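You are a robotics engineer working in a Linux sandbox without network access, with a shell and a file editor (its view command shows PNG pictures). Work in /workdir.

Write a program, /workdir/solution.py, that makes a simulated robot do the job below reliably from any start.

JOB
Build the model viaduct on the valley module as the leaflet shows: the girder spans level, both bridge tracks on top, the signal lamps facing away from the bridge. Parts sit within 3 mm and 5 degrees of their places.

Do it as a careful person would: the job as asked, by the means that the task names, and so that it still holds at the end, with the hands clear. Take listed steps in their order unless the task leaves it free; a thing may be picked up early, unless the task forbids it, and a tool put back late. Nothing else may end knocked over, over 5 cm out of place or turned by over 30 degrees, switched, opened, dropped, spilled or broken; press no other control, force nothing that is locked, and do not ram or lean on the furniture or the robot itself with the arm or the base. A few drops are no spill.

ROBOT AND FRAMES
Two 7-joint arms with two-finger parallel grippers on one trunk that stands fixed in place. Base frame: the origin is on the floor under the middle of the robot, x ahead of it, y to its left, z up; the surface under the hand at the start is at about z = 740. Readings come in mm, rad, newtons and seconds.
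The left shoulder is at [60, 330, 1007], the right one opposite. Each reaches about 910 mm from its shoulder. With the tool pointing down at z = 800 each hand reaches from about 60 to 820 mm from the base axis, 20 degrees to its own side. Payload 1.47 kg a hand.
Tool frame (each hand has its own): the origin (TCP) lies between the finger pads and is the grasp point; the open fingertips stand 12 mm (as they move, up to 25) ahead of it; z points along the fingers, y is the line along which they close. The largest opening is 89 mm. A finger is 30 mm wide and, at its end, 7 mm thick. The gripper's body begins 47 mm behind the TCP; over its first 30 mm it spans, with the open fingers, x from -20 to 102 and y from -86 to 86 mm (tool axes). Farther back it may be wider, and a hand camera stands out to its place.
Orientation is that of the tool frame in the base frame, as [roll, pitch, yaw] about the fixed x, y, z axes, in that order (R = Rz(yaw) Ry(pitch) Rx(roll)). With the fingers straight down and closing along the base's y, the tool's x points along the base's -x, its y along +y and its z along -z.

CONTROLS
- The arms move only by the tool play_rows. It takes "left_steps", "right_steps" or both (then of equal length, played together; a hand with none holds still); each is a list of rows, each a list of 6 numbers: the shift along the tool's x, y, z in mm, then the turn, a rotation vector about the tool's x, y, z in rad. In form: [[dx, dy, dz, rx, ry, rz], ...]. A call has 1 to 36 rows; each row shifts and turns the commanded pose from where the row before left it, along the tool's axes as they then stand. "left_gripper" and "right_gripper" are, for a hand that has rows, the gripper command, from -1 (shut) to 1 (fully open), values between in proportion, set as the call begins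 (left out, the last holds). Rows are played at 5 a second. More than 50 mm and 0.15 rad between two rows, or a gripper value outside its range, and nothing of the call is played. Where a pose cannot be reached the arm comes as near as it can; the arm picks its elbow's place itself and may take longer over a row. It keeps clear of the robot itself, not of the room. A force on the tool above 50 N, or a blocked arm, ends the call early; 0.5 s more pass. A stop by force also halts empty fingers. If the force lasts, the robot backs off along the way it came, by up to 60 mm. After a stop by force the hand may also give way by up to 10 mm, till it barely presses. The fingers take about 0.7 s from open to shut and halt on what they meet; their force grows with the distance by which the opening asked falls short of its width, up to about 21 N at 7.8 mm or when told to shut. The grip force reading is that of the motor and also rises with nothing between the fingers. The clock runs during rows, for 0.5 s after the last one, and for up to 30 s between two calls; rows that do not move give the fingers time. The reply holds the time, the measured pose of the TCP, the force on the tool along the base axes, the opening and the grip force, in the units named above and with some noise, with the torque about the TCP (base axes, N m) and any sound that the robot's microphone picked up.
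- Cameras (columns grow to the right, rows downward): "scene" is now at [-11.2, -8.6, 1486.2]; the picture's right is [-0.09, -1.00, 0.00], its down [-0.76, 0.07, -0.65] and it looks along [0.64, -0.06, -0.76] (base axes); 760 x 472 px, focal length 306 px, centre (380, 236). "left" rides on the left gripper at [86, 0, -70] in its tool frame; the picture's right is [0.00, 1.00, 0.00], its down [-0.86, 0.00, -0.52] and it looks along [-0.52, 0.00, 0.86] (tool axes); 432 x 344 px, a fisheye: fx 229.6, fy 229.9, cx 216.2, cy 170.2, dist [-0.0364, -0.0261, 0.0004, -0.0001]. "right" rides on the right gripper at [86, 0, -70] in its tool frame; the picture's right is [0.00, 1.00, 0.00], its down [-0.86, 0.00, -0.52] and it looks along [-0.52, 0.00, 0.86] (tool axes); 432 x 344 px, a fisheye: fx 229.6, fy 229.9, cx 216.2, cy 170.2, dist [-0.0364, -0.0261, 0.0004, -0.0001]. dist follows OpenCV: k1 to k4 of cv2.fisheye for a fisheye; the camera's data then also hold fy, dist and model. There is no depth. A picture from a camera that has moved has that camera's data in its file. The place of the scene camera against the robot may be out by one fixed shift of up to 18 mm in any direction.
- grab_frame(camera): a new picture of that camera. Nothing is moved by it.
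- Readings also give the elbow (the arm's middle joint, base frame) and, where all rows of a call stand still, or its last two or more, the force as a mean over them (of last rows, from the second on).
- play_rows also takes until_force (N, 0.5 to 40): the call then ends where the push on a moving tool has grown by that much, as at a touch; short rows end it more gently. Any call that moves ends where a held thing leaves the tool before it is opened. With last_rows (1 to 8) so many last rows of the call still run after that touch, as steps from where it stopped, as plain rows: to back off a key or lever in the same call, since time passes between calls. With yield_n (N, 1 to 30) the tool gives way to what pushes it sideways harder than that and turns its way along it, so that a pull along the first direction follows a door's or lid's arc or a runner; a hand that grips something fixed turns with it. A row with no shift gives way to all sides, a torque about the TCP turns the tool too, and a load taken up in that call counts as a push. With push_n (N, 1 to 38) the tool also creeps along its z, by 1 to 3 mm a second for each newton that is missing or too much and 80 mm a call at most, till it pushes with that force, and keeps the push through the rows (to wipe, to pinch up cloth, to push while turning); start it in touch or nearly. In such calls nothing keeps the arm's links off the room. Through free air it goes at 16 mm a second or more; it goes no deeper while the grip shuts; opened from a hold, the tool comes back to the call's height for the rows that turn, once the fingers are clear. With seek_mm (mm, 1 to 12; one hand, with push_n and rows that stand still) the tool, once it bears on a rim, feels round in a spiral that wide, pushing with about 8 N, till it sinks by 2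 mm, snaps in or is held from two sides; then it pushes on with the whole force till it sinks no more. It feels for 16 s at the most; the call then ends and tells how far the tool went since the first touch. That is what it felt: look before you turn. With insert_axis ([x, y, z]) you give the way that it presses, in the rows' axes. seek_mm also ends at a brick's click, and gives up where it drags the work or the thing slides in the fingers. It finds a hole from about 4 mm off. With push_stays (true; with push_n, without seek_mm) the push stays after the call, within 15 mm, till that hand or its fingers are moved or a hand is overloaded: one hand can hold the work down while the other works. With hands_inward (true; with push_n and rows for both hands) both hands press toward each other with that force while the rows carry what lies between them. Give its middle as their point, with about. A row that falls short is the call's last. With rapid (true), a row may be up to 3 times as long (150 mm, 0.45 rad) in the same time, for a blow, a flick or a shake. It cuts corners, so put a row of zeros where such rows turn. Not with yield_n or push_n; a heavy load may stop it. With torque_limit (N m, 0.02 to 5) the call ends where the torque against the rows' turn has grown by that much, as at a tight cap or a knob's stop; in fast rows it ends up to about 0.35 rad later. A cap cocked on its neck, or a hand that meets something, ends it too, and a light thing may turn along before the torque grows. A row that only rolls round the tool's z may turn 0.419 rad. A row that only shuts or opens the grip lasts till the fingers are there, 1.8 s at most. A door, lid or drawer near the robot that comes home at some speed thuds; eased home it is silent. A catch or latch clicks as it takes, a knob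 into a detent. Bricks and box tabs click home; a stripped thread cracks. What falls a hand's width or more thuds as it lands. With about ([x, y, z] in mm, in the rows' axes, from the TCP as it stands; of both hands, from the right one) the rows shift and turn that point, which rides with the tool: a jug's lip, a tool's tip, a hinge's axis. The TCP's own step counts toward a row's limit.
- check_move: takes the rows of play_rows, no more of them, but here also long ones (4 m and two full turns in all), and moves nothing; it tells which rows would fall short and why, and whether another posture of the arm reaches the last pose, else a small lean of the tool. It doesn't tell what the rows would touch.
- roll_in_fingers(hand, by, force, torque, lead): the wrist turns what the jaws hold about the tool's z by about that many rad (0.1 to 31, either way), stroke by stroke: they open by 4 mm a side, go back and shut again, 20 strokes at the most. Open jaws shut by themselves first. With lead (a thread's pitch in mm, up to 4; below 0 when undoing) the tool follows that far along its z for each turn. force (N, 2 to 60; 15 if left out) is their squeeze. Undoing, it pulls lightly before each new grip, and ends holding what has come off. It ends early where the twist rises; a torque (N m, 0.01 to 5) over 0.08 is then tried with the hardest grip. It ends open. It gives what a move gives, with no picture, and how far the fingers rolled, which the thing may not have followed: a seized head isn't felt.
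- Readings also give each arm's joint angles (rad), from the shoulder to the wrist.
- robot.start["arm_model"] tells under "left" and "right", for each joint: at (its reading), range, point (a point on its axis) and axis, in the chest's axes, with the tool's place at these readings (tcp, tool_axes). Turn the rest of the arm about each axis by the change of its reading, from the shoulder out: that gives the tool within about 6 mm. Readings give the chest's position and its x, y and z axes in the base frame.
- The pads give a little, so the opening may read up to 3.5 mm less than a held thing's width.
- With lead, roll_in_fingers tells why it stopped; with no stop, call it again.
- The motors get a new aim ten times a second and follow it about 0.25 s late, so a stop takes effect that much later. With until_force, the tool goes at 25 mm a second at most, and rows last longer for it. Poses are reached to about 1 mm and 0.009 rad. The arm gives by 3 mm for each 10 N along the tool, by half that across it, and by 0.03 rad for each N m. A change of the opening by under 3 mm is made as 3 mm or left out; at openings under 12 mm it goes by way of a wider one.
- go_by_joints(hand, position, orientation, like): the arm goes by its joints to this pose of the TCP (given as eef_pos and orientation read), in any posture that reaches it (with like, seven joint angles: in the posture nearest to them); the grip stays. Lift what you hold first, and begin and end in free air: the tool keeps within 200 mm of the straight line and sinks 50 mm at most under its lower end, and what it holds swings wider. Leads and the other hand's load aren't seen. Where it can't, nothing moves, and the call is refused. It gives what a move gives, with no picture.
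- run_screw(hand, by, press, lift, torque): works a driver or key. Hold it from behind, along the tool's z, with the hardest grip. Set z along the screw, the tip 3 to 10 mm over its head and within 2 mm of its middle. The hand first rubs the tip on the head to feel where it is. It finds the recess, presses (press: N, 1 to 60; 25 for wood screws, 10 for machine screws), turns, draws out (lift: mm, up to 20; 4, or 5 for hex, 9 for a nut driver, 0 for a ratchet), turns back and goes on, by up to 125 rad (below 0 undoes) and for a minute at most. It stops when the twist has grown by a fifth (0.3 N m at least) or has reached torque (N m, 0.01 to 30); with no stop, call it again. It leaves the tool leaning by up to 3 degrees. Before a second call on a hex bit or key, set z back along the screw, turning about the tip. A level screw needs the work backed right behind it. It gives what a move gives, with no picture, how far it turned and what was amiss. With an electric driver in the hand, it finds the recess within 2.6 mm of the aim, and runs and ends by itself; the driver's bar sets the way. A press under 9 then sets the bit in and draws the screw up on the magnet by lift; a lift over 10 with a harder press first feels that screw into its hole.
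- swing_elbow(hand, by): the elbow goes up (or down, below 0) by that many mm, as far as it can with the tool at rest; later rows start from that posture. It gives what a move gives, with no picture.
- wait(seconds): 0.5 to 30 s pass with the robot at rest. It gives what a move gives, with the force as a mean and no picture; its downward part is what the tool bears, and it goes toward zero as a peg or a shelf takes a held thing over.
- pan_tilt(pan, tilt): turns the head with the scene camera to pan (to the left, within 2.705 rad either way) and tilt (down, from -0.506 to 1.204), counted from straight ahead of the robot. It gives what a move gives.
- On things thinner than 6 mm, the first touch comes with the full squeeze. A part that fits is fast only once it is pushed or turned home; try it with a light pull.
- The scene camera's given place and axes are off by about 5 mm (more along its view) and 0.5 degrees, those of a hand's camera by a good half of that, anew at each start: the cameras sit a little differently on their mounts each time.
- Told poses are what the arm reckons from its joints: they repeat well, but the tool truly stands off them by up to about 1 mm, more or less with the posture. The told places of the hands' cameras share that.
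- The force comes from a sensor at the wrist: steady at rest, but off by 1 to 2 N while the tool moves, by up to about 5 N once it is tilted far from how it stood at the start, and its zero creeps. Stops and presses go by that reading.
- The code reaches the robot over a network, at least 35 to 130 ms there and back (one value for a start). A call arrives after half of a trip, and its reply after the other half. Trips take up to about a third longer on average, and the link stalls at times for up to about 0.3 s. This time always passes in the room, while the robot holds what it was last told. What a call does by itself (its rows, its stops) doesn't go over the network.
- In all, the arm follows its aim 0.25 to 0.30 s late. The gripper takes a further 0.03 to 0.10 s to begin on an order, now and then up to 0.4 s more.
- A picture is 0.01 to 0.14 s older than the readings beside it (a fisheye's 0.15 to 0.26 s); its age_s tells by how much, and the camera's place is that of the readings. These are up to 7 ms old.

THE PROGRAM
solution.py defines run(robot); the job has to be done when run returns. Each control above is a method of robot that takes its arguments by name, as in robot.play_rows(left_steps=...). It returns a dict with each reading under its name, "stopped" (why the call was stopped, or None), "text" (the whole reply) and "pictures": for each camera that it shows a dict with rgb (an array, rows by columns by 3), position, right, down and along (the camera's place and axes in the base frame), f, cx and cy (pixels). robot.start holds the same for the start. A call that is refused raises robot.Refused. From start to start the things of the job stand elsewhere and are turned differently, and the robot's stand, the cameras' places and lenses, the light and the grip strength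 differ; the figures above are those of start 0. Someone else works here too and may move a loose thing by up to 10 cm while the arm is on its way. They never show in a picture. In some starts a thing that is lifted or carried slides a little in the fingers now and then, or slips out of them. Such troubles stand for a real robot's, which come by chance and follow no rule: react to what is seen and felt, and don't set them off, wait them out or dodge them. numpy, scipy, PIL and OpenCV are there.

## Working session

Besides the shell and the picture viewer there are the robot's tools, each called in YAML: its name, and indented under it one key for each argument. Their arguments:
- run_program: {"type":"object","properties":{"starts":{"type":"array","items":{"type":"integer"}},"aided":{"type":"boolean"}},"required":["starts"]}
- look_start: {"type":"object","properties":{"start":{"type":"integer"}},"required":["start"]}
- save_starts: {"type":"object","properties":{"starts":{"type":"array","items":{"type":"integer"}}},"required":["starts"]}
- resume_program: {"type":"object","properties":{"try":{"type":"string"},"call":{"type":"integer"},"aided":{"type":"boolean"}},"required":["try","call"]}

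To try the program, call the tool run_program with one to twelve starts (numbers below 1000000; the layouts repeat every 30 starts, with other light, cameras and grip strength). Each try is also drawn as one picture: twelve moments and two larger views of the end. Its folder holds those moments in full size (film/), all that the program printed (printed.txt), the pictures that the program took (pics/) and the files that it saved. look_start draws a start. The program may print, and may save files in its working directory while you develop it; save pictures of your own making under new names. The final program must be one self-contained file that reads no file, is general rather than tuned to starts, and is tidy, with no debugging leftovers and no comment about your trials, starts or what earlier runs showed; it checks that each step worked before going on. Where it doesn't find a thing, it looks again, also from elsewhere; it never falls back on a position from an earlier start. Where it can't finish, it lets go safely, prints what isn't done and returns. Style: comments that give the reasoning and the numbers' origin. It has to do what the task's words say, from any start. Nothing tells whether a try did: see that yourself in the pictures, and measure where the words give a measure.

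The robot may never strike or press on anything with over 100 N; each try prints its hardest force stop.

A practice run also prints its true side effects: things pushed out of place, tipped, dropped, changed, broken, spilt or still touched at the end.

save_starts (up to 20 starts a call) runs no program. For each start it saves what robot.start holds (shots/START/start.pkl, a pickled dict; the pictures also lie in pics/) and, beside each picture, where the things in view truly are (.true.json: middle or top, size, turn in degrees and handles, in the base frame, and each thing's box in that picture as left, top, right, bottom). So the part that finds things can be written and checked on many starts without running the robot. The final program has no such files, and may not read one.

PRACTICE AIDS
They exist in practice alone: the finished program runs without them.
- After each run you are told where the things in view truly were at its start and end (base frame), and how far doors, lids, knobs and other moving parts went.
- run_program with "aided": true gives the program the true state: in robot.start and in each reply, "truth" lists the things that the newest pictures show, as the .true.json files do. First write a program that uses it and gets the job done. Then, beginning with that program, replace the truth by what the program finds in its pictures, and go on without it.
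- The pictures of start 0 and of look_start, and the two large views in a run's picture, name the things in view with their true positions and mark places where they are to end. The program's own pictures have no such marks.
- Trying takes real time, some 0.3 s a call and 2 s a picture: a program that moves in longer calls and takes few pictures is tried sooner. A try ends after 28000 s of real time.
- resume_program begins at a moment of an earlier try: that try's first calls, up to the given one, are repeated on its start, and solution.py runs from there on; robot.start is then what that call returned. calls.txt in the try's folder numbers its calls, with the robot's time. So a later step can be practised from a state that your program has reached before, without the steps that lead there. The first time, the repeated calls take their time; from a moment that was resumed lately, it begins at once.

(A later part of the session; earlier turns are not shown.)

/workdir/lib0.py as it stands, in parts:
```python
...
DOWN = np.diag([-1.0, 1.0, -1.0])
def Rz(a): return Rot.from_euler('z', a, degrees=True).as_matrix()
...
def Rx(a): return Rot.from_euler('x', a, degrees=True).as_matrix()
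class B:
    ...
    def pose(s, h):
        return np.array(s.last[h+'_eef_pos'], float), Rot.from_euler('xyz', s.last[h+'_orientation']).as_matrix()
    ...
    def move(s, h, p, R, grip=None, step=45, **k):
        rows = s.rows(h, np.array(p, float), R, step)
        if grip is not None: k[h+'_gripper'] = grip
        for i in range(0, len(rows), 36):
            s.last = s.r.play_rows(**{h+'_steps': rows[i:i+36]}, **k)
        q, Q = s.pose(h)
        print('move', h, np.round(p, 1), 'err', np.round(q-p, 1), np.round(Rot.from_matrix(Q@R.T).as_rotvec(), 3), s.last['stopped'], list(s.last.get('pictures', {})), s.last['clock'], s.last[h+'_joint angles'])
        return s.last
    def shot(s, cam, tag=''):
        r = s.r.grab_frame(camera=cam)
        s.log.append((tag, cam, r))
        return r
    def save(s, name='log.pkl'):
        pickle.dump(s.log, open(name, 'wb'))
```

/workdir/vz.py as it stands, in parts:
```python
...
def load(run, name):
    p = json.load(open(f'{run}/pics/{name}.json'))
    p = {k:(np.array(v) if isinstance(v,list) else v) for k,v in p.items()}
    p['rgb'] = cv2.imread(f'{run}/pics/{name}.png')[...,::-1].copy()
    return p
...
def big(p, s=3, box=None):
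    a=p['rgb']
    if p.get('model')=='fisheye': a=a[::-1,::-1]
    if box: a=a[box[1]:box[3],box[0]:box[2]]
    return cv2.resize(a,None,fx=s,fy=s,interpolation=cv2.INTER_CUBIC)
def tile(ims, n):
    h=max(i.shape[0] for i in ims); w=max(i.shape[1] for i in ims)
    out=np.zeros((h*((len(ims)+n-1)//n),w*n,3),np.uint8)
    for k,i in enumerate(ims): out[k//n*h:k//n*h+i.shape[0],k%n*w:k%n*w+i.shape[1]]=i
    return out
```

View /workdir/v/a.png

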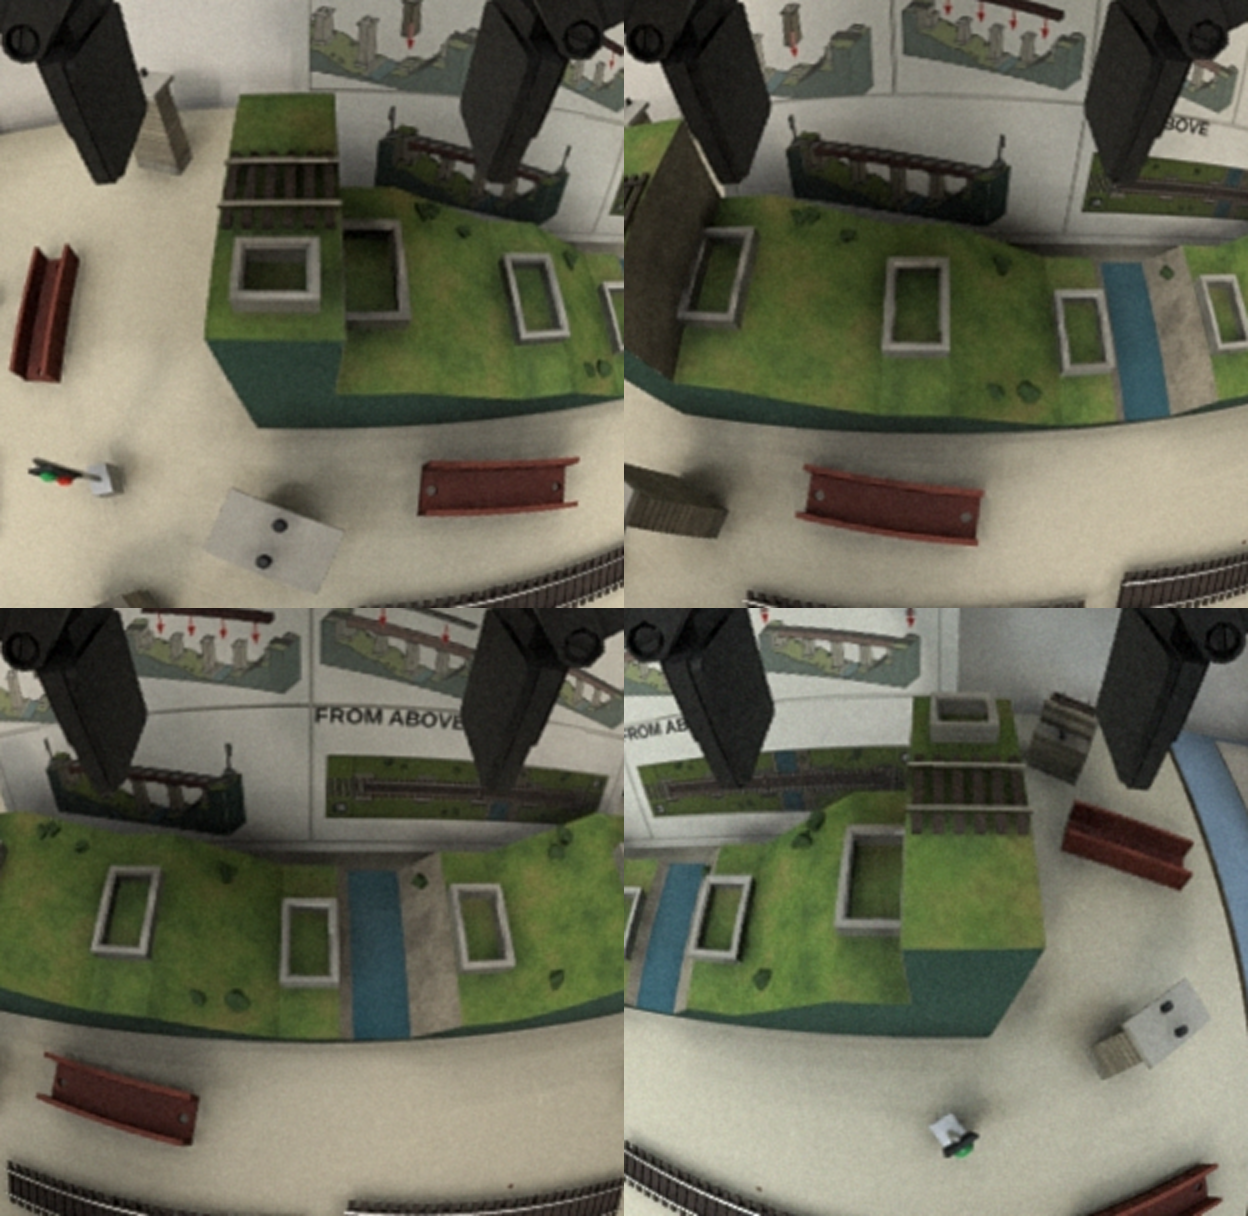

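View /workdir/v/b.png

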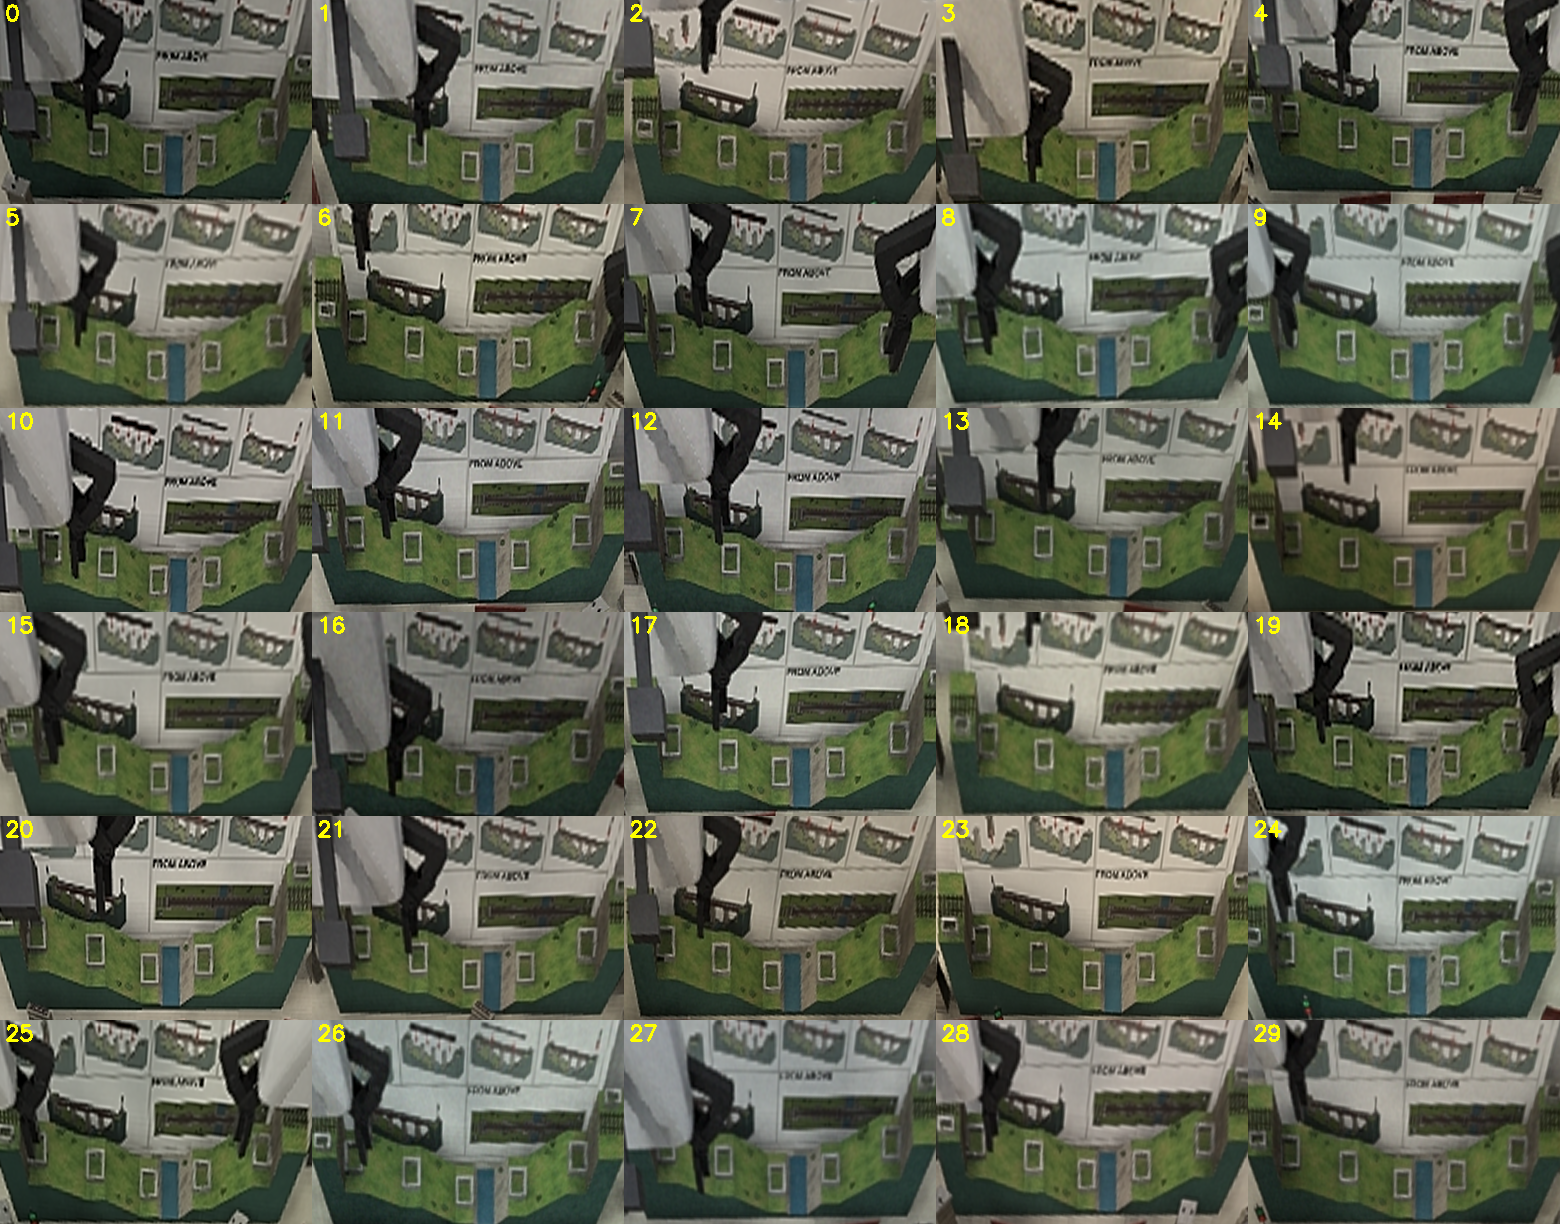

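```bash
cd /workdir; sed -i "s/        print('move'.*/        if s.last['stopped'] or np.linalg.norm(q-p)>3: print('move', h, np.round(p, 1), 'err', np.round(q-p, 1), np.round(Rot.from_matrix(Q@R.T).as_rotvec(), 3), s.last['stopped'], s.last[h+'_joint angles'])/; s/        s.log.append((tag, cam, r))/        s.log.append((tag, cam, r, s.last))/" lib0.py
cat lib0.py > solution.py; cat >> solution.py <<'E'
CAM = np.array([86., 0, -70]); AL = np.array([-0.5166, 0, 0.8562])
def run(robot):
    b = B(robot)
    def snap(cam, tag):
        b.last = robot.wait(seconds=0.5); b.shot(cam, tag)
    b.move('left', [430, 250, 1020], DOWN)
    # right: tool z = +y and 12 deg up, tool x up
    R = Rx(12) @ np.array([[0,0,1.],[1,0,0],[0,1,0]]).T
    camp = np.array([420., -50, 990])
    p = camp - R @ CAM
    b.last = robot.go_by_joints(hand='right', position=p.tolist(), orientation=Rot.from_matrix(R).as_euler('xyz').tolist())
    print(b.last['text'])
    parts = [('abut', 480, 254, -146+90+180, 778, 0.5), ('sig', 559, 267, -159+180+90, 795, 0.0), ('pier', 542, 171, 159-180+90, 815, .4), ('span', 556, 61, -97+90, 764, .2), ('track', 483, 50, 0, 762, .3)]
    for name, x, y, close, z, op in parts:
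        yaw = (close - 90 + 90) % 180 - 90
        if name in ('span', 'track'): yaw = 90 + (close)
        G = Rz(yaw) @ DOWN
        b.move('left', [x, y, 950], G, grip=op)
        b.move('left', [x, y, z+50], G); snap('left', name+' above')
        b.move('left', [x, y, z], G, until_force=10); snap('left', name+' at')
        b.last = robot.play_rows(left_steps=[[0]*6]*5, left_gripper=-1)
        print(name, yaw, b.last['left_width'], b.last['left_gripper_force'], b.last['left_eef_pos'], b.last['left_wrist_force'])
        snap('left', name+' shut')
        b.move('left', [x, y, 1020], G)
        off = {'abut': 0, 'sig': 5, 'pier': 20, 'span': 10, 'track': 12}[name]
        P = np.array([420, 50 if name != 'track' else 70, 975+off])
        b.move('left', P+[0, 80, 30], DOWN); snap('left', name+' air')
        for yw in [0, 45, 90, 135, 180] if name!='track' else [0, 45, 90]:
            b.move('left', P, Rz(-yw) @ DOWN); snap('right', f'{name} {yw}')
        b.move('left', P+[0, 30, 0], Rz(-90) @ DOWN)
        b.move('left', P+[0, 30, 0], DOWN if name not in ('span','track') else Rz(-90) @ DOWN)
        yw = 0 if name not in ('span','track') else -90
        for t in (40, 75):
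            b.move('left', P+[0, {'pier':55,'sig':40,'abut':20}.get(name,0), -15], Rx(-t) @ Rz(yw) @ DOWN); snap('right', f'{name} under {t}')
        b.move('left', P+[0, 80, 30], Rz(yw) @ DOWN)
        b.move('left', [x, y, 1000], DOWN)
        b.move('left', [x, y, z+20], G)
        b.move('left', [x, y, z], G, until_force=5)
        b.last = robot.play_rows(left_steps=[[0]*6]*4, left_gripper=op)
        b.move('left', [x, y, 950], G)
    b.save()
E
```

```text
(no output)
```

run_program:
  starts: [0]
  aided: true

```text
start 0: the program ran to its end; ended at 240 s after 211 calls; force stops 0; side effects: none; picture: runs/005_start0/film.png
truly, at the start (base frame, mm): short stone pier middle [586.0, -340.0, 774.0], turned 27.0 degrees; tall stone pier middle [542.0, 171.0, 790.0], turned 159.0 degrees; medium stone pier middle [785.0, 269.0, 782.0], turned -19.0 degrees; stone abutment middle [480.0, 254.0, 770.0], turned -146.0 degrees; bridge track middle [483.0, 50.0, 745.0], turned -90.0 degrees; track signal middle [559.0, 267.0, 781.0], turned -159.0 degrees; stone abutment middle [785.0, -327.0, 770.0], turned -30.0 degrees; bridge track middle [482.0, -143.0, 745.0], turned -99.0 degrees; track signal middle [547.0, -247.0, 781.0], turned -145.0 degrees; girder span middle [656.0, 327.0, 750.0], turned -176.0 degrees; girder span middle [556.0, 61.0, 750.0], turned -97.0 degrees; girder span middle [483.0, -351.0, 750.0], turned -78.0 degrees; girder span middle [710.0, -364.0, 750.0], turned 70.0 degrees; valley module middle [647.0, -40.0, 808.0], turned -90.0 degrees; viaduct leaflet middle [782.0, -40.0, 885.0], turned -90.0 degrees; green plug middle [478.0, -490.0, 746.0], turned -90.0 degrees
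truly, at the end (base frame, mm): short stone pier middle [586.0, -340.0, 774.0], turned 27.0 degrees; tall stone pier middle [542.0, 172.0, 790.0], turned 159.0 degrees; medium stone pier middle [785.0, 269.0, 782.0], turned -19.0 degrees; stone abutment middle [480.0, 254.0, 770.0], turned -146.0 degrees; bridge track middle [483.0, 50.0, 745.0], turned -90.0 degrees; track signal middle [559.0, 268.0, 781.0], turned -158.0 degrees; stone abutment middle [785.0, -327.0, 770.0], turned -30.0 degrees; track signal middle [547.0, -247.0, 781.0], turned -145.0 degrees; girder span middle [656.0, 327.0, 750.0], turned -176.0 degrees; girder span middle [555.0, 60.0, 750.0], turned -97.0 degrees; girder span middle [483.0, -351.0, 750.0], turned -78.0 degrees; girder span middle [710.0, -364.0, 750.0], turned 70.0 degrees; valley module middle [647.0, -40.0, 808.0], turned -90.0 degrees; viaduct leaflet middle [782.0, -40.0, 885.0], turned -90.0 degrees; wheelset middle [530.0, 374.0, 754.0], turned -90.0 degrees; wheelset middle [530.0, 418.0, 754.0], turned -90.0 degrees
7   0.2] [0.004 0.002 0.037] None [2.964, -1.838, -0.717, 1.913, -1.574, 2.457, -3.061]
move left [420  80 985] err [ -0.7 -24.9  -1.5] [0.002 0.004 0.04 ] None [2.988, -1.873, -0.682, 1.923, -1.602, 2.498, -3.061]
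move left [420  50 970] err [-0.8  5.  13.4] [0.688 0.019 0.037] None [2.974, -1.873, -0.688, 1.93, -1.593, 2.478, -3.063]
move left [420  50 970] err [-0.7  6.1 11.9] [1.281 0.033 0.029] None [2.964, -1.887, -0.684, 1.946, -1.593, 2.468, -3.067]
move left [ 420  130 1015] err [ -3.3 -55.5 -24.2] [-0.019  0.006  0.04 ] None [3.056, -1.957, -0.539, 1.962, -1.651, 2.623, -3.061]
move left [556  61 764] err [-0.3 -0.8  7.9] [-0.002 -0.001 -0.003] stopped in row 1 (left hand): the force on the tool changed by as much as was asked; the commanded pose now lies on the row's line, as far along as the tool got [2.639, -1.703, -1.438, 1.742, -1.682, 1.721, -0.476]
move left [483  50 812] err [-1.8 -1.9 16.8] [-0.025  0.023 -0.003] None [2.587, -1.67, -1.34, 1.953, -1.552, 1.801, -0.183]
move left [483  50 762] err [-0.8 -1.9 62.3] [-0.035  0.032 -0.006] stopped in row 1 (right hand): the arm was blocked (hand on the other arm); the commanded pose is now the measured one [2.578, -1.669, -1.354, 1.95, -1.545, 1.778, -0.194]
track 90 30.0 7.3 [480.4, 46.6, 826.5] [-3.5, 0.4, 8.4]
move left [ 483   50 1020] err [ 1.4  0.6 -4.9] [-0.002 -0.002 -0.005] None [2.726, -1.372, -1.072, 1.669, -1.297, 2.033, -0.206]
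move left [420 100 987] err [ -0.1 -26.3  -0.9] [-0.     0.004  0.049] None [2.965, -1.895, -0.649, 1.953, -1.59, 2.531, -3.058]
move left [420 100 987] err [ -1.  -25.   -0.7] [-0.     0.004  0.049] None [2.929, -1.871, -0.682, 1.958, -1.557, 2.494, -3.054]
move left [420  70 972] err [-0.7  5.3 13.3] [0.687 0.022 0.045] None [2.946, -1.897, -0.658, 1.965, -1.578, 2.513, -3.056]
move left [420  70 972] err [-1.2  5.1 12.3] [1.29  0.036 0.038] None [2.964, -1.918, -0.635, 1.972, -1.597, 2.531, -3.06]
move left [ 420  150 1017] err [ -1.  -67.9 -31.1] [-0.018  0.013  0.049] None [2.971, -1.932, -0.607, 1.972, -1.595, 2.559, -3.058]
move left [483  50 782] err [-0.9 -1.4 12.3] [-0.021  0.004 -0.019] None [2.56, -1.684, -1.424, 1.983, -1.609, 1.73, -0.199]
move left [483  50 762] err [ 0.4 -1.5 29.2] [-0.026  0.004 -0.012] stopped in row 1 (left hand): the force on the tool changed by as much as was asked (hand on the other arm); the commanded pose now lies on the row's line, as far along as the tool got [2.557, -1.679, -1.435, 1.981, -1.607, 1.714, -0.195]
```

```bash
cd /workdir; cut -c1-260 runs/005_start0/printed.txt | head -60; python3 - <<'E'
from vz import *
L=pickle.load(open('runs/005_start0/log.pkl','rb'))
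print([(i,l[0]) for i,l in enumerate(L)])
ims=[]
for l in L[:22]:
    im=big(l[2]['pictures'][l[1]],0.7) ; cv2.putText(im,l[0],(5,20),0,0.6,(255,255,0),2); ims.append(im)
save('a',tile(ims,5))
E
```

```text
clock: 3.8
left_eef_pos: [429.0, 250.5, 1020.1]
left_orientation: [-3.142, 0.0, 3.14]
left_wrist_force: [-0.1, 0.0, -0.4]
left_moment: [0.01, -0.02, -0.01]
left_width: 88.8
left_gripper_force: 0.0
left_joint angles: [0.367, -0.342, -0.134, 2.227, -0.047, 1.253, -2.889]
left_elbow: [17.1, 354.0, 1300.9]
right_eef_pos: [419.6, 37.0, 920.4]
right_orientation: [-0.025, -1.358, -1.547]
right_wrist_force: [0.1, 0.8, 0.1]
right_moment: [0.04, 0.01, 0.03]
right_width: 88.8
right_gripper_force: 0.0
right_joint angles: [2.133, -1.717, -1.761, 2.424, 0.791, 0.265, -2.581]
right_elbow: [257.0, -546.1, 955.1]
chest position: [0.0, 0.2, 1007.2]
chest axes: [[1.0, 0.0001, 0.0], [-0.0001, 1.0, -0.0001], [0.0, 0.0001, 1.0]]
head pan, tilt: [-0.094, 0.867]
abut 34 38.1 20.6 [479.5, 254.1, 777.9] [-0.5, -0.4, 0.1]
move left [420  80 975] err [ -0.6 -29.   -0.9] [ 0.002 -0.006  0.041] None [2.916, -1.833, -0.773, 1.944, -1.562, 2.405, -3.061]
sig 21 13.7 20.9 [558.9, 267.4, 794.5] [-0.4, -0.2, 0.2]
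move left [420  80 980] err [  0.2 -25.5  -1.1] [0.003 0.002 0.043] None [2.962, -1.864, -0.714, 1.932, -1.593, 2.468, -3.061]
pier -21 37.7 20.8 [541.9, 171.1, 815.2] [-0.4, -0.2, 0.0]
move left [420  80 995] err [ -0.2 -26.3  -0.2] [-0.     0.001  0.033] None [2.997, -1.84, -0.674, 1.897, -1.587, 2.496, -3.063]
move left [556  61 764] err [-0.4 -0.1  7.4] [-0.003 -0.006 -0.   ] stopped in row 2 (left hand): the force on the tool changed by as much as was asked; the commanded pose now lies on the row's line, as far along as the tool got [2.775, -0.951, -2.084, 1.784, 
span 83 28.1 21.0 [556.1, 60.7, 771.9] [-0.1, 0.0, 0.7]
move left [420  80 985] err [ -0.5 -27.7   0.2] [0.004 0.002 0.037] None [2.964, -1.838, -0.717, 1.913, -1.574, 2.457, -3.061]
move left [420  80 985] err [ -0.7 -24.9  -1.5] [0.002 0.004 0.04 ] None [2.988, -1.873, -0.682, 1.923, -1.602, 2.498, -3.061]
move left [420  50 970] err [-0.8  5.  13.4] [0.688 0.019 0.037] None [2.974, -1.873, -0.688, 1.93, -1.593, 2.478, -3.063]
move left [420  50 970] err [-0.7  6.1 11.9] [1.281 0.033 0.029] None [2.964, -1.887, -0.684, 1.946, -1.593, 2.468, -3.067]
move left [ 420  130 1015] err [ -3.3 -55.5 -24.2] [-0.019  0.006  0.04 ] None [3.056, -1.957, -0.539, 1.962, -1.651, 2.623, -3.061]
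move left [556  61 764] err [-0.3 -0.8  7.9] [-0.002 -0.001 -0.003] stopped in row 1 (left hand): the force on the tool changed by as much as was asked; the commanded pose now lies on the row's line, as far along as the tool got [2.639, -1.703, -1.438, 1.742, 
move left [483  50 812] err [-1.8 -1.9 16.8] [-0.025  0.023 -0.003] None [2.587, -1.67, -1.34, 1.953, -1.552, 1.801, -0.183]
move left [483  50 762] err [-0.8 -1.9 62.3] [-0.035  0.032 -0.006] stopped in row 1 (right hand): the arm was blocked (hand on the other arm); the commanded pose is now the measured one [2.578, -1.669, -1.354, 1.95, -1.545, 1.778, -0.194]
track 90 30.0 7.3 [480.4, 46.6, 826.5] [-3.5, 0.4, 8.4]
move left [ 483   50 1020] err [ 1.4  0.6 -4.9] [-0.002 -0.002 -0.005] None [2.726, -1.372, -1.072, 1.669, -1.297, 2.033, -0.206]
move left [420 100 987] err [ -0.1 -26.3  -0.9] [-0.     0.004  0.049] None [2.965, -1.895, -0.649, 1.953, -1.59, 2.531, -3.058]
move left [420 100 987] err [ -1.  -25.   -0.7] [-0.     0.004  0.049] None [2.929, -1.871, -0.682, 1.958, -1.557, 2.494, -3.054]
move left [420  70 972] err [-0.7  5.3 13.3] [0.687 0.022 0.045] None [2.946, -1.897, -0.658, 1.965, -1.578, 2.513, -3.056]
move left [420  70 972] err [-1.2  5.1 12.3] [1.29  0.036 0.038] None [2.964, -1.918, -0.635, 1.972, -1.597, 2.531, -3.06]
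move left [ 420  150 1017] err [ -1.  -67.9 -31.1] [-0.018  0.013  0.049] None [2.971, -1.932, -0.607, 1.972, -1.595, 2.559, -3.058]
move left [483  50 782] err [-0.9 -1.4 12.3] [-0.021  0.004 -0.019] None [2.56, -1.684, -1.424, 1.983, -1.609, 1.73, -0.199]
move left [483  50 762] err [ 0.4 -1.5 29.2] [-0.026  0.004 -0.012] stopped in row 1 (left hand): the force on the tool changed by as much as was asked (hand on the other arm); the commanded pose now lies on the row's line, as far along as the tool got [2.557,
[(0, 'abut above'), (1, 'abut at'), (2, 'abut shut'), (3, 'abut air'), (4, 'abut 0'), (5, 'abut 45'), (6, 'abut 90'), (7, 'abut 135'), (8, 'abut 180'), (9, 'abut under 40'), (10, 'abut under 75'), (11, 'sig above'), (12, 'sig at'), (13, 'sig shut'), (14, 'sig air'), (15, 'sig 0'), (16, 'sig 45'), (17, 'sig 90'), (18, 'sig 135'), (19, 'sig 180'), (20, 'sig under 40'), (21, 'sig under 75'), (22, 'pier above'), (23, 'pier at'), (24, 'pier shut'), (25, 'pier air'), (26, 'pier 0'), (27, 'pier 45'), (28, 'pier 90'), (29, 'pier 135'), (30, 'pier 180'), (31, 'pier under 40'), (32, 'pier under 75'), (33, 'span above'), (34, 'span at'), (35, 'span shut'), (36, 'span air'), (37, 'span 0'), (38, 'span 45'), (39, 'span 90'), (40, 'span 135'), (41, 'span 180'), (42, 'span under 40'), (43, 'span under 75'), (44, 'track above'), (45, 'track at'), (46, 'track shut'), (47, 'track air'), (48, 'track 0'), (49, 'track 45'), (50, 'track 90'), (51, 'track under 40'), (52, 'track under 75')]
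```

View /workdir/v/a.png

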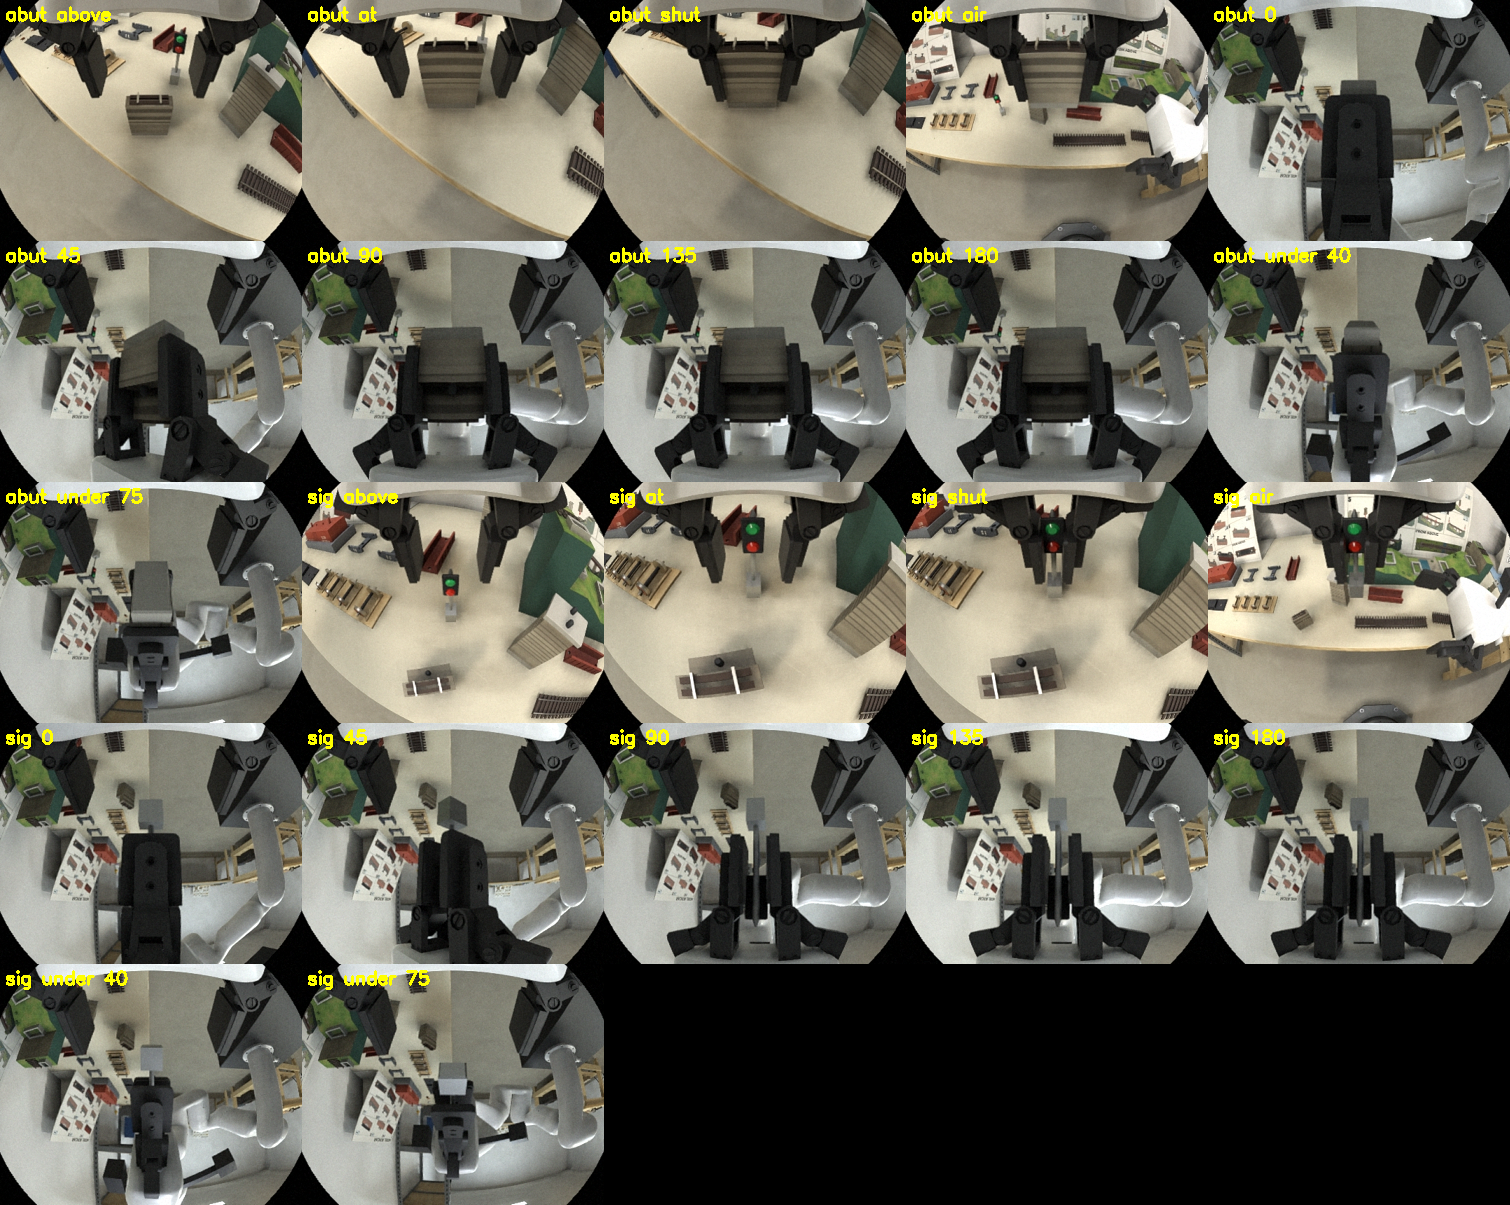

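```bash
cd /workdir; python3 - <<'E'
from vz import *
L=pickle.load(open('runs/005_start0/log.pkl','rb'))
ims=[]
for i in [22,23,24,26,27,28,32,33,34,35,36,37,38,39,44,45]:
    l=L[i]
    im=big(l[2]['pictures'][l[1]],0.9) ; cv2.putText(im,l[0],(5,20),0,0.6,(255,255,0),2); ims.append(im)
save('a',tile(ims,4))
E
```

```text
(no output)
```

View /workdir/v/a.png

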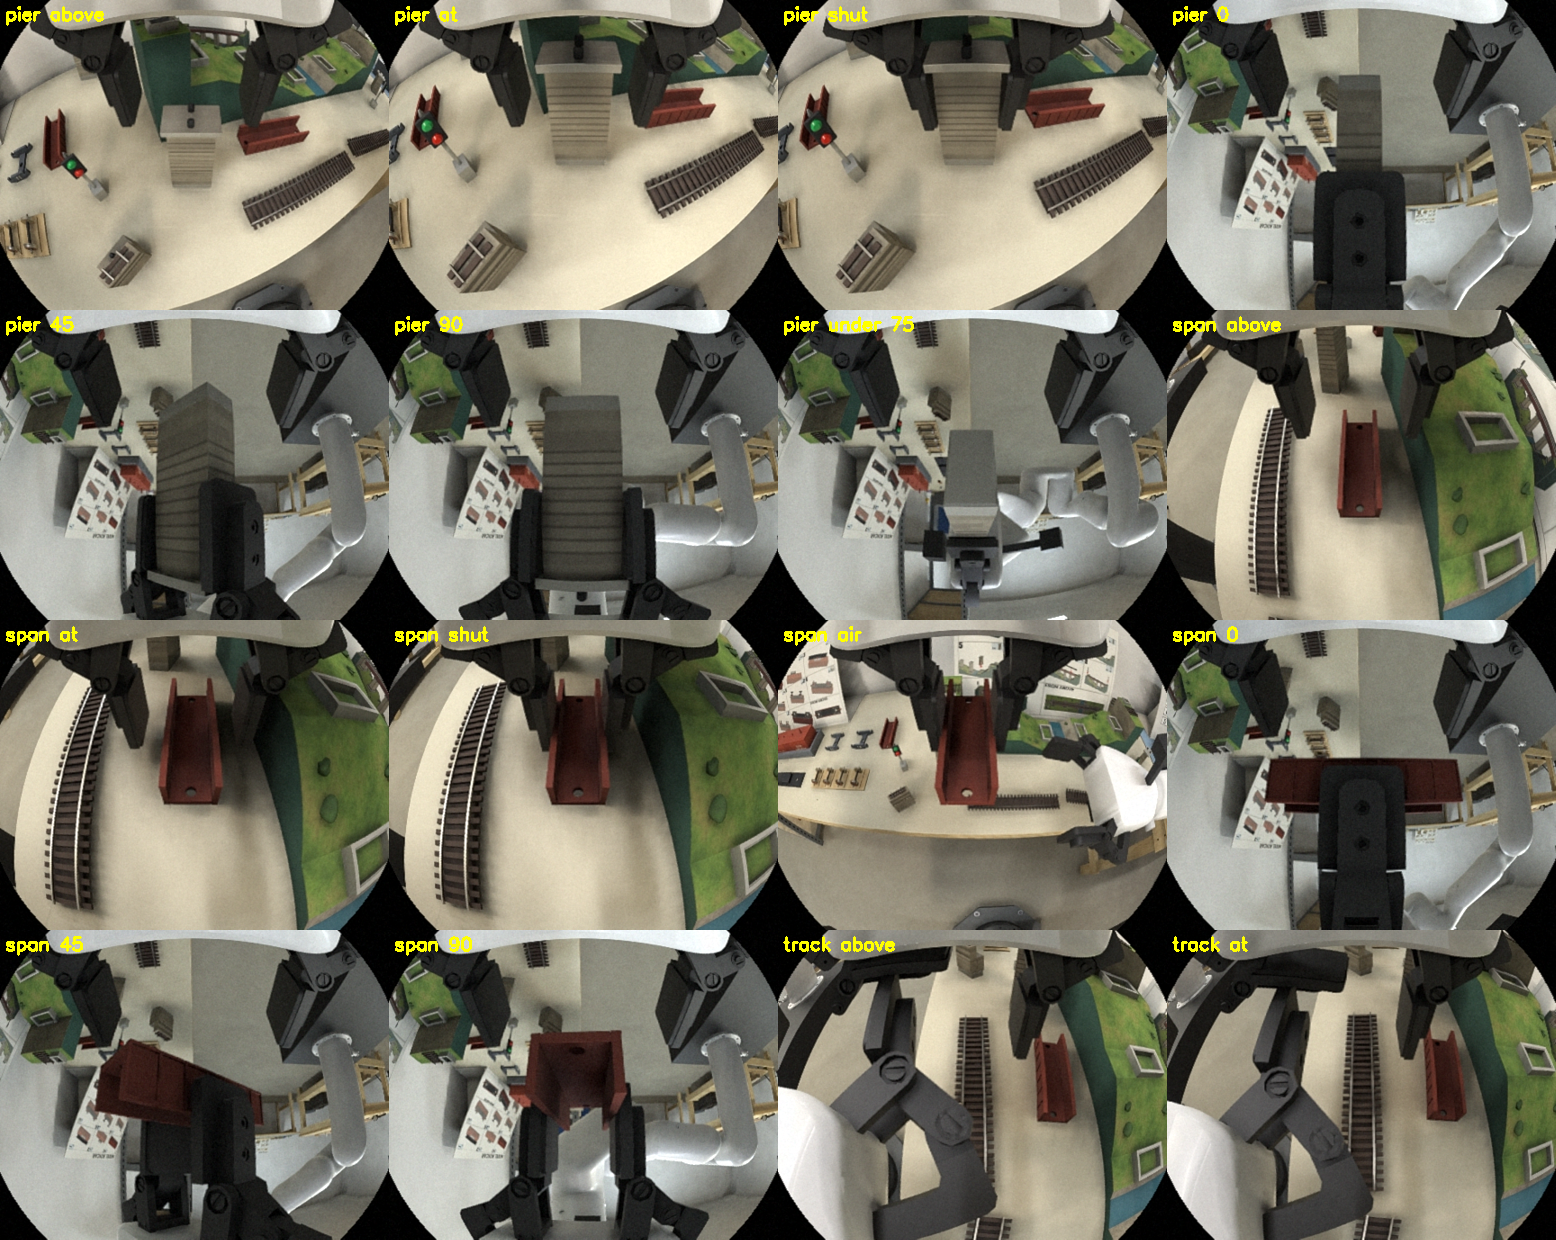

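```bash
cd /workdir; ls -la --time-style=full-iso runs/*/printed.txt runs/*/solution.py solution.py; tail -3 runs/005_start0/calls.txt
cat > kin.py <<'E'
import numpy as np
from scipy.spatial.transform import Rotation as Rot
def rotv(v): return Rot.from_rotvec(v).as_matrix()
class Kin:
    def __init__(s, start, hand):
        m = start['arm_model'][hand]
        C = np.array(start['chest axes']).T; c = np.array(start['chest position'])
        s.q0 = np.array(m['at']); s.lim = np.array(m['range'])
        s.pt = np.array(m['point']) @ C.T + c; s.ax = np.array(m['axis']) @ C.T
        s.ax /= np.linalg.norm(s.ax, axis=1)[:, None]
        s.tcp = C @ m['tcp'] + c; s.R = Rot.from_matrix(C @ np.array(m['tool_axes']).T).as_matrix()
    def fk(s, q):
        R = np.eye(3); t = np.zeros(3); P = []; A = []
        Rs = rotv(s.ax * (q - s.q0)[:, None])
        for i in range(7):
            P.append(R @ s.pt[i] + t); A.append(R @ s.ax[i])
            t = t + R @ (s.pt[i] - Rs[i] @ s.pt[i]); R = R @ Rs[i]
        return R @ s.tcp + t, R @ s.R, np.array(P), np.array(A)
    def ik(s, p, R, q, j3=0.0):
        q = np.array(q, float); q[2] = j3; free = [0, 1, 3, 4, 5, 6]
        for it in range(60):
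            t, Q, P, A = s.fk(q)
            e = np.r_[(p - t) / 300, Rot.from_matrix(R @ Q.T).as_rotvec()]
            if np.abs(e).max() < 1e-4: return q
            J = np.r_[np.cross(A, t - P).T / 300, A.T][:, free]
            d = np.linalg.solve(J.T @ J + 1e-4 * np.eye(6), J.T @ e)
            q[free] += d * min(1, 0.4 / np.abs(d).max())
        return None
E
python3 - <<'E'
import pickle
from kin import *
from lib0 import DOWN,Rz
st=pickle.load(open('shots/0/start.pkl','rb'))
L=pickle.load(open('runs/005_start0/log.pkl','rb'))
K={h:Kin(st,h) for h in ('left','right')}
for l in L[::8]:
    r=l[3]
    for h in K:
        t,Q,P,A=K[h].fk(np.array(r[h+'_joint angles']))
        print(h,np.round(t-r[h+'_eef_pos'],1),np.round(Rot.from_matrix(Q@Rot.from_euler('xyz',r[h+'_orientation']).as_matrix().T).as_rotvec(),3),end=' ')
    print()
np.set_printoptions(precision=2,suppress=True)
for h,sg in (('left',1),('right',-1)):
  for p in [(647,136,880),(647,-40,880),(647,-216,880),(647,-316,880),(813,221,800),(785,-327,800),(374,-48,765),(373,-454,800),(460,280,800),(647,-40,1050),(640,250,1080),(500,-140,1080)]:
    q=K[h].ik(np.array(p,float),DOWN,[0.5,0,0,1.9,0,1.3,-2.6])
    print(h,p,q)
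E
```

```text
-rw-r--r-- 1 agent agent 2948 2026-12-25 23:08:57.201219339 +0000 runs/004_start0/printed.txt
-rw-r--r-- 1 agent agent 2895 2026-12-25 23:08:36.809946434 +0000 runs/004_start0/solution.py
-rw-r--r-- 1 agent agent 4187 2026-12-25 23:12:50.702171252 +0000 runs/005_start0/printed.txt
-rw-r--r-- 1 agent agent 4150 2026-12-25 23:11:04.928515436 +0000 runs/005_start0/solution.py
-rw-r--r-- 1 agent agent 4150 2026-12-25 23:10:55.153555945 +0000 solution.py
209 237.0 s play_rows
210 238.7 s play_rows
211 240.2 s play_rows
left [-0.6 -0.4 -0.3] [-0.001  0.002 -0.001] right [ 0.5 -0.1  0.8] [-0.    -0.001 -0.002] 
left [-0.3 -0.3  0. ] [-0.002  0.001  0.   ] right [-0.7  0.4  1. ] [0.    0.    0.001] 
left [-0.3 -0.3 -0.3] [ 0.001  0.001 -0.002] right [ 0.6 -0.1  0.8] [-0.001 -0.002 -0.001] 
left [ 0.   0.7 -0.1] [-0.    -0.     0.001] right [-0.7  0.4  1.3] [0.002 0.001 0.001] 
left [0.3 0.1 0.4] [ 0.    -0.001 -0.001] right [-0.2  0.3  0.7] [-0.    -0.001  0.   ] 
left [ 0.4  0.2 -0.3] [0.    0.    0.001] right [ 0.5 -0.4  0.7] [-0.    -0.001 -0.002] 
left [-0.   0.   0.2] [-0.001  0.     0.001] right [ 0.8 -0.5  0.6] [ 0.     0.    -0.002] 
left (647, 136, 880) [ 0.32  0.58  0.    1.49 -0.    1.07 -2.82]
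left (647, -40, 880) [ 0.56  0.93  0.    0.89 -0.    1.31 -2.58]
left (647, -216, 880) None
left (647, -316, 880) None
left (813, 221, 800) None
left (785, -327, 800) None
left (374, -48, 765) [ 0.88  0.4   0.    2.16  0.    0.58 -2.26]
left (373, -454, 800) None
left (460, 280, 800) [ 0.12  0.09  0.    2.49  0.    0.57 -3.02]
left (647, -40, 1050) None
left (640, 250, 1080) [ 0.14  0.41  0.    1.17 -0.    1.56 -3.  ]
left (500, -140, 1080) None
right (647, 136, 880) None
right (647, -40, 880) [ 0.46  0.73  0.    1.25 -0.    1.16 -2.68]
right (647, -216, 880) [ 0.19  0.51  0.    1.6  -0.    1.03 -2.95]
right (647, -316, 880) [ 0.02  0.47  0.    1.66 -0.    1.01 -3.12]
right (813, 221, 800) None
right (785, -327, 800) None
right (374, -48, 765) [ 0.73  0.23  0.    2.43 -0.    0.48 -2.41]
right (373, -454, 800) [-0.38 -0.1   0.    2.72  0.    0.53 -3.52]
right (460, 280, 800) None
right (647, -40, 1050) [ 0.46  0.85  0.    0.54 -0.    1.75 -2.68]
right (640, 250, 1080) None
right (500, -140, 1080) [ 0.41  0.    0.    1.71  0.    1.42 -2.73]
```

```bash
cd /workdir; cat >> lib0.py <<'E'
E
sed -n '3,$p' kin.py >> lib0.py
cat >> lib0.py <<'E'
CAM = np.array([86., 0, -70]); AL = np.array([-0.5166, 0, 0.8562])
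class B2(B):
    def __init__(s, robot):
        super().__init__(robot); s.K = {h: Kin(robot.start, h) for h in ('left', 'right')}
    def solve(s, h, p, R):
        for j3 in (0, -0.4, 0.4, -0.8, .8):
            q = s.K[h].ik(np.array(p, float), R, [0.5, 0.2, 0, 1.9, 0, 1.3, 0.3], j3)
            if q is None: continue
            q[6] = (q[6] + np.pi) % (2*np.pi) - np.pi
            if np.all(q > s.K[h].lim[:, 0] + 0.05) and np.all(q < s.K[h].lim[:, 1] - 0.05): return q
    def go(s, h, p, R):
        q = s.solve(h, p, R)
        if q is None: print('no ik', h, np.round(p)); return False
        t0 = s.last['clock']
        try: s.last = s.r.go_by_joints(hand=h, position=[float(x) for x in p], orientation=Rot.from_matrix(R).as_euler('xyz').tolist(), like=q.tolist())
        except s.r.Refused as e: print('refused', h, np.round(p), e); return False
        a, Q = s.pose(h)
        print('go', h, np.round(p), np.round(a-p, 1), np.round(Rot.from_matrix(Q@R.T).as_rotvec(), 3), np.round(s.last[h+'_joint angles']-q, 2), round(s.last['clock']-t0, 1), s.last['stopped'])
        return True
    def snap(s, cam, tag):
        s.last = s.r.wait(seconds=0.5); s.shot(cam, tag)
    def grip(s, h, w, n=4):
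        s.last = s.r.play_rows(**{h+'_steps': [[0]*6]*n, h+'_gripper': w/44.5-1})
E
cat lib0.py > solution.py; cat >> solution.py <<'E'
def run(robot):
    b = B2(robot)
    b.go('right', [350, -450, 1000], Rz(60) @ DOWN)
    for h, sg in (('left', 1), ('right', -1)):
        b.go(h, [520, -40+sg*200, 1000], Rz(0) @ DOWN)
        for yaw, pts in [(0, [(600, 200, 960), (650, 200, 910), (660, 150, 905), (660, 70, 870), (660, 0, 860), (600, 0, 960)]), (45, [(640, 60, 920), (640, 200, 920)]),
                         (90, [(640, 230, 915), (640, 150, 910), (640, 90, 880), (640, 30, 870)]), (135, [(540, 120, 930)]), (180, [(500, 170, 930), (500, 30, 930)]), (225, [(540, 60, 930)]), (270, [(640, 30, 880), (640, 100, 900), (640, 190, 915)])]:
            for i, (x, y, z) in enumerate(pts):
                R = Rz(yaw*sg) @ DOWN; p = np.array([x, -40+sg*y, z], float)
                if i == 0:
                    a, Q = b.pose(h); b.move(h, [min(a[0], 560), a[1], 975], Q)
                    b.go(h, [min(x, 560), p[1], 975], R)
                b.move(h, p, R); b.snap(h, f'mod {yaw}')
                print(b.last[h+'_joint angles'])
        a, Q = b.pose(h); b.move(h, [550, a[1], 975], Q)
        b.go(h, [480, sg*150-40, 1000], Rz(90*sg) @ DOWN)
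        for w in (89, 70, 55, 45, 38, 28, 20, 14, 0):
            b.grip(h, w); b.snap(h, f'fing {w}'); print(w, b.last[h+'_width'])
        b.grip(h, 89)
        b.go(h, [350, sg*450, 1000], Rz(60*sg) @ DOWN)
    b.shot('scene', 'all')
    b.save()
E
```

```text
(no output)
```

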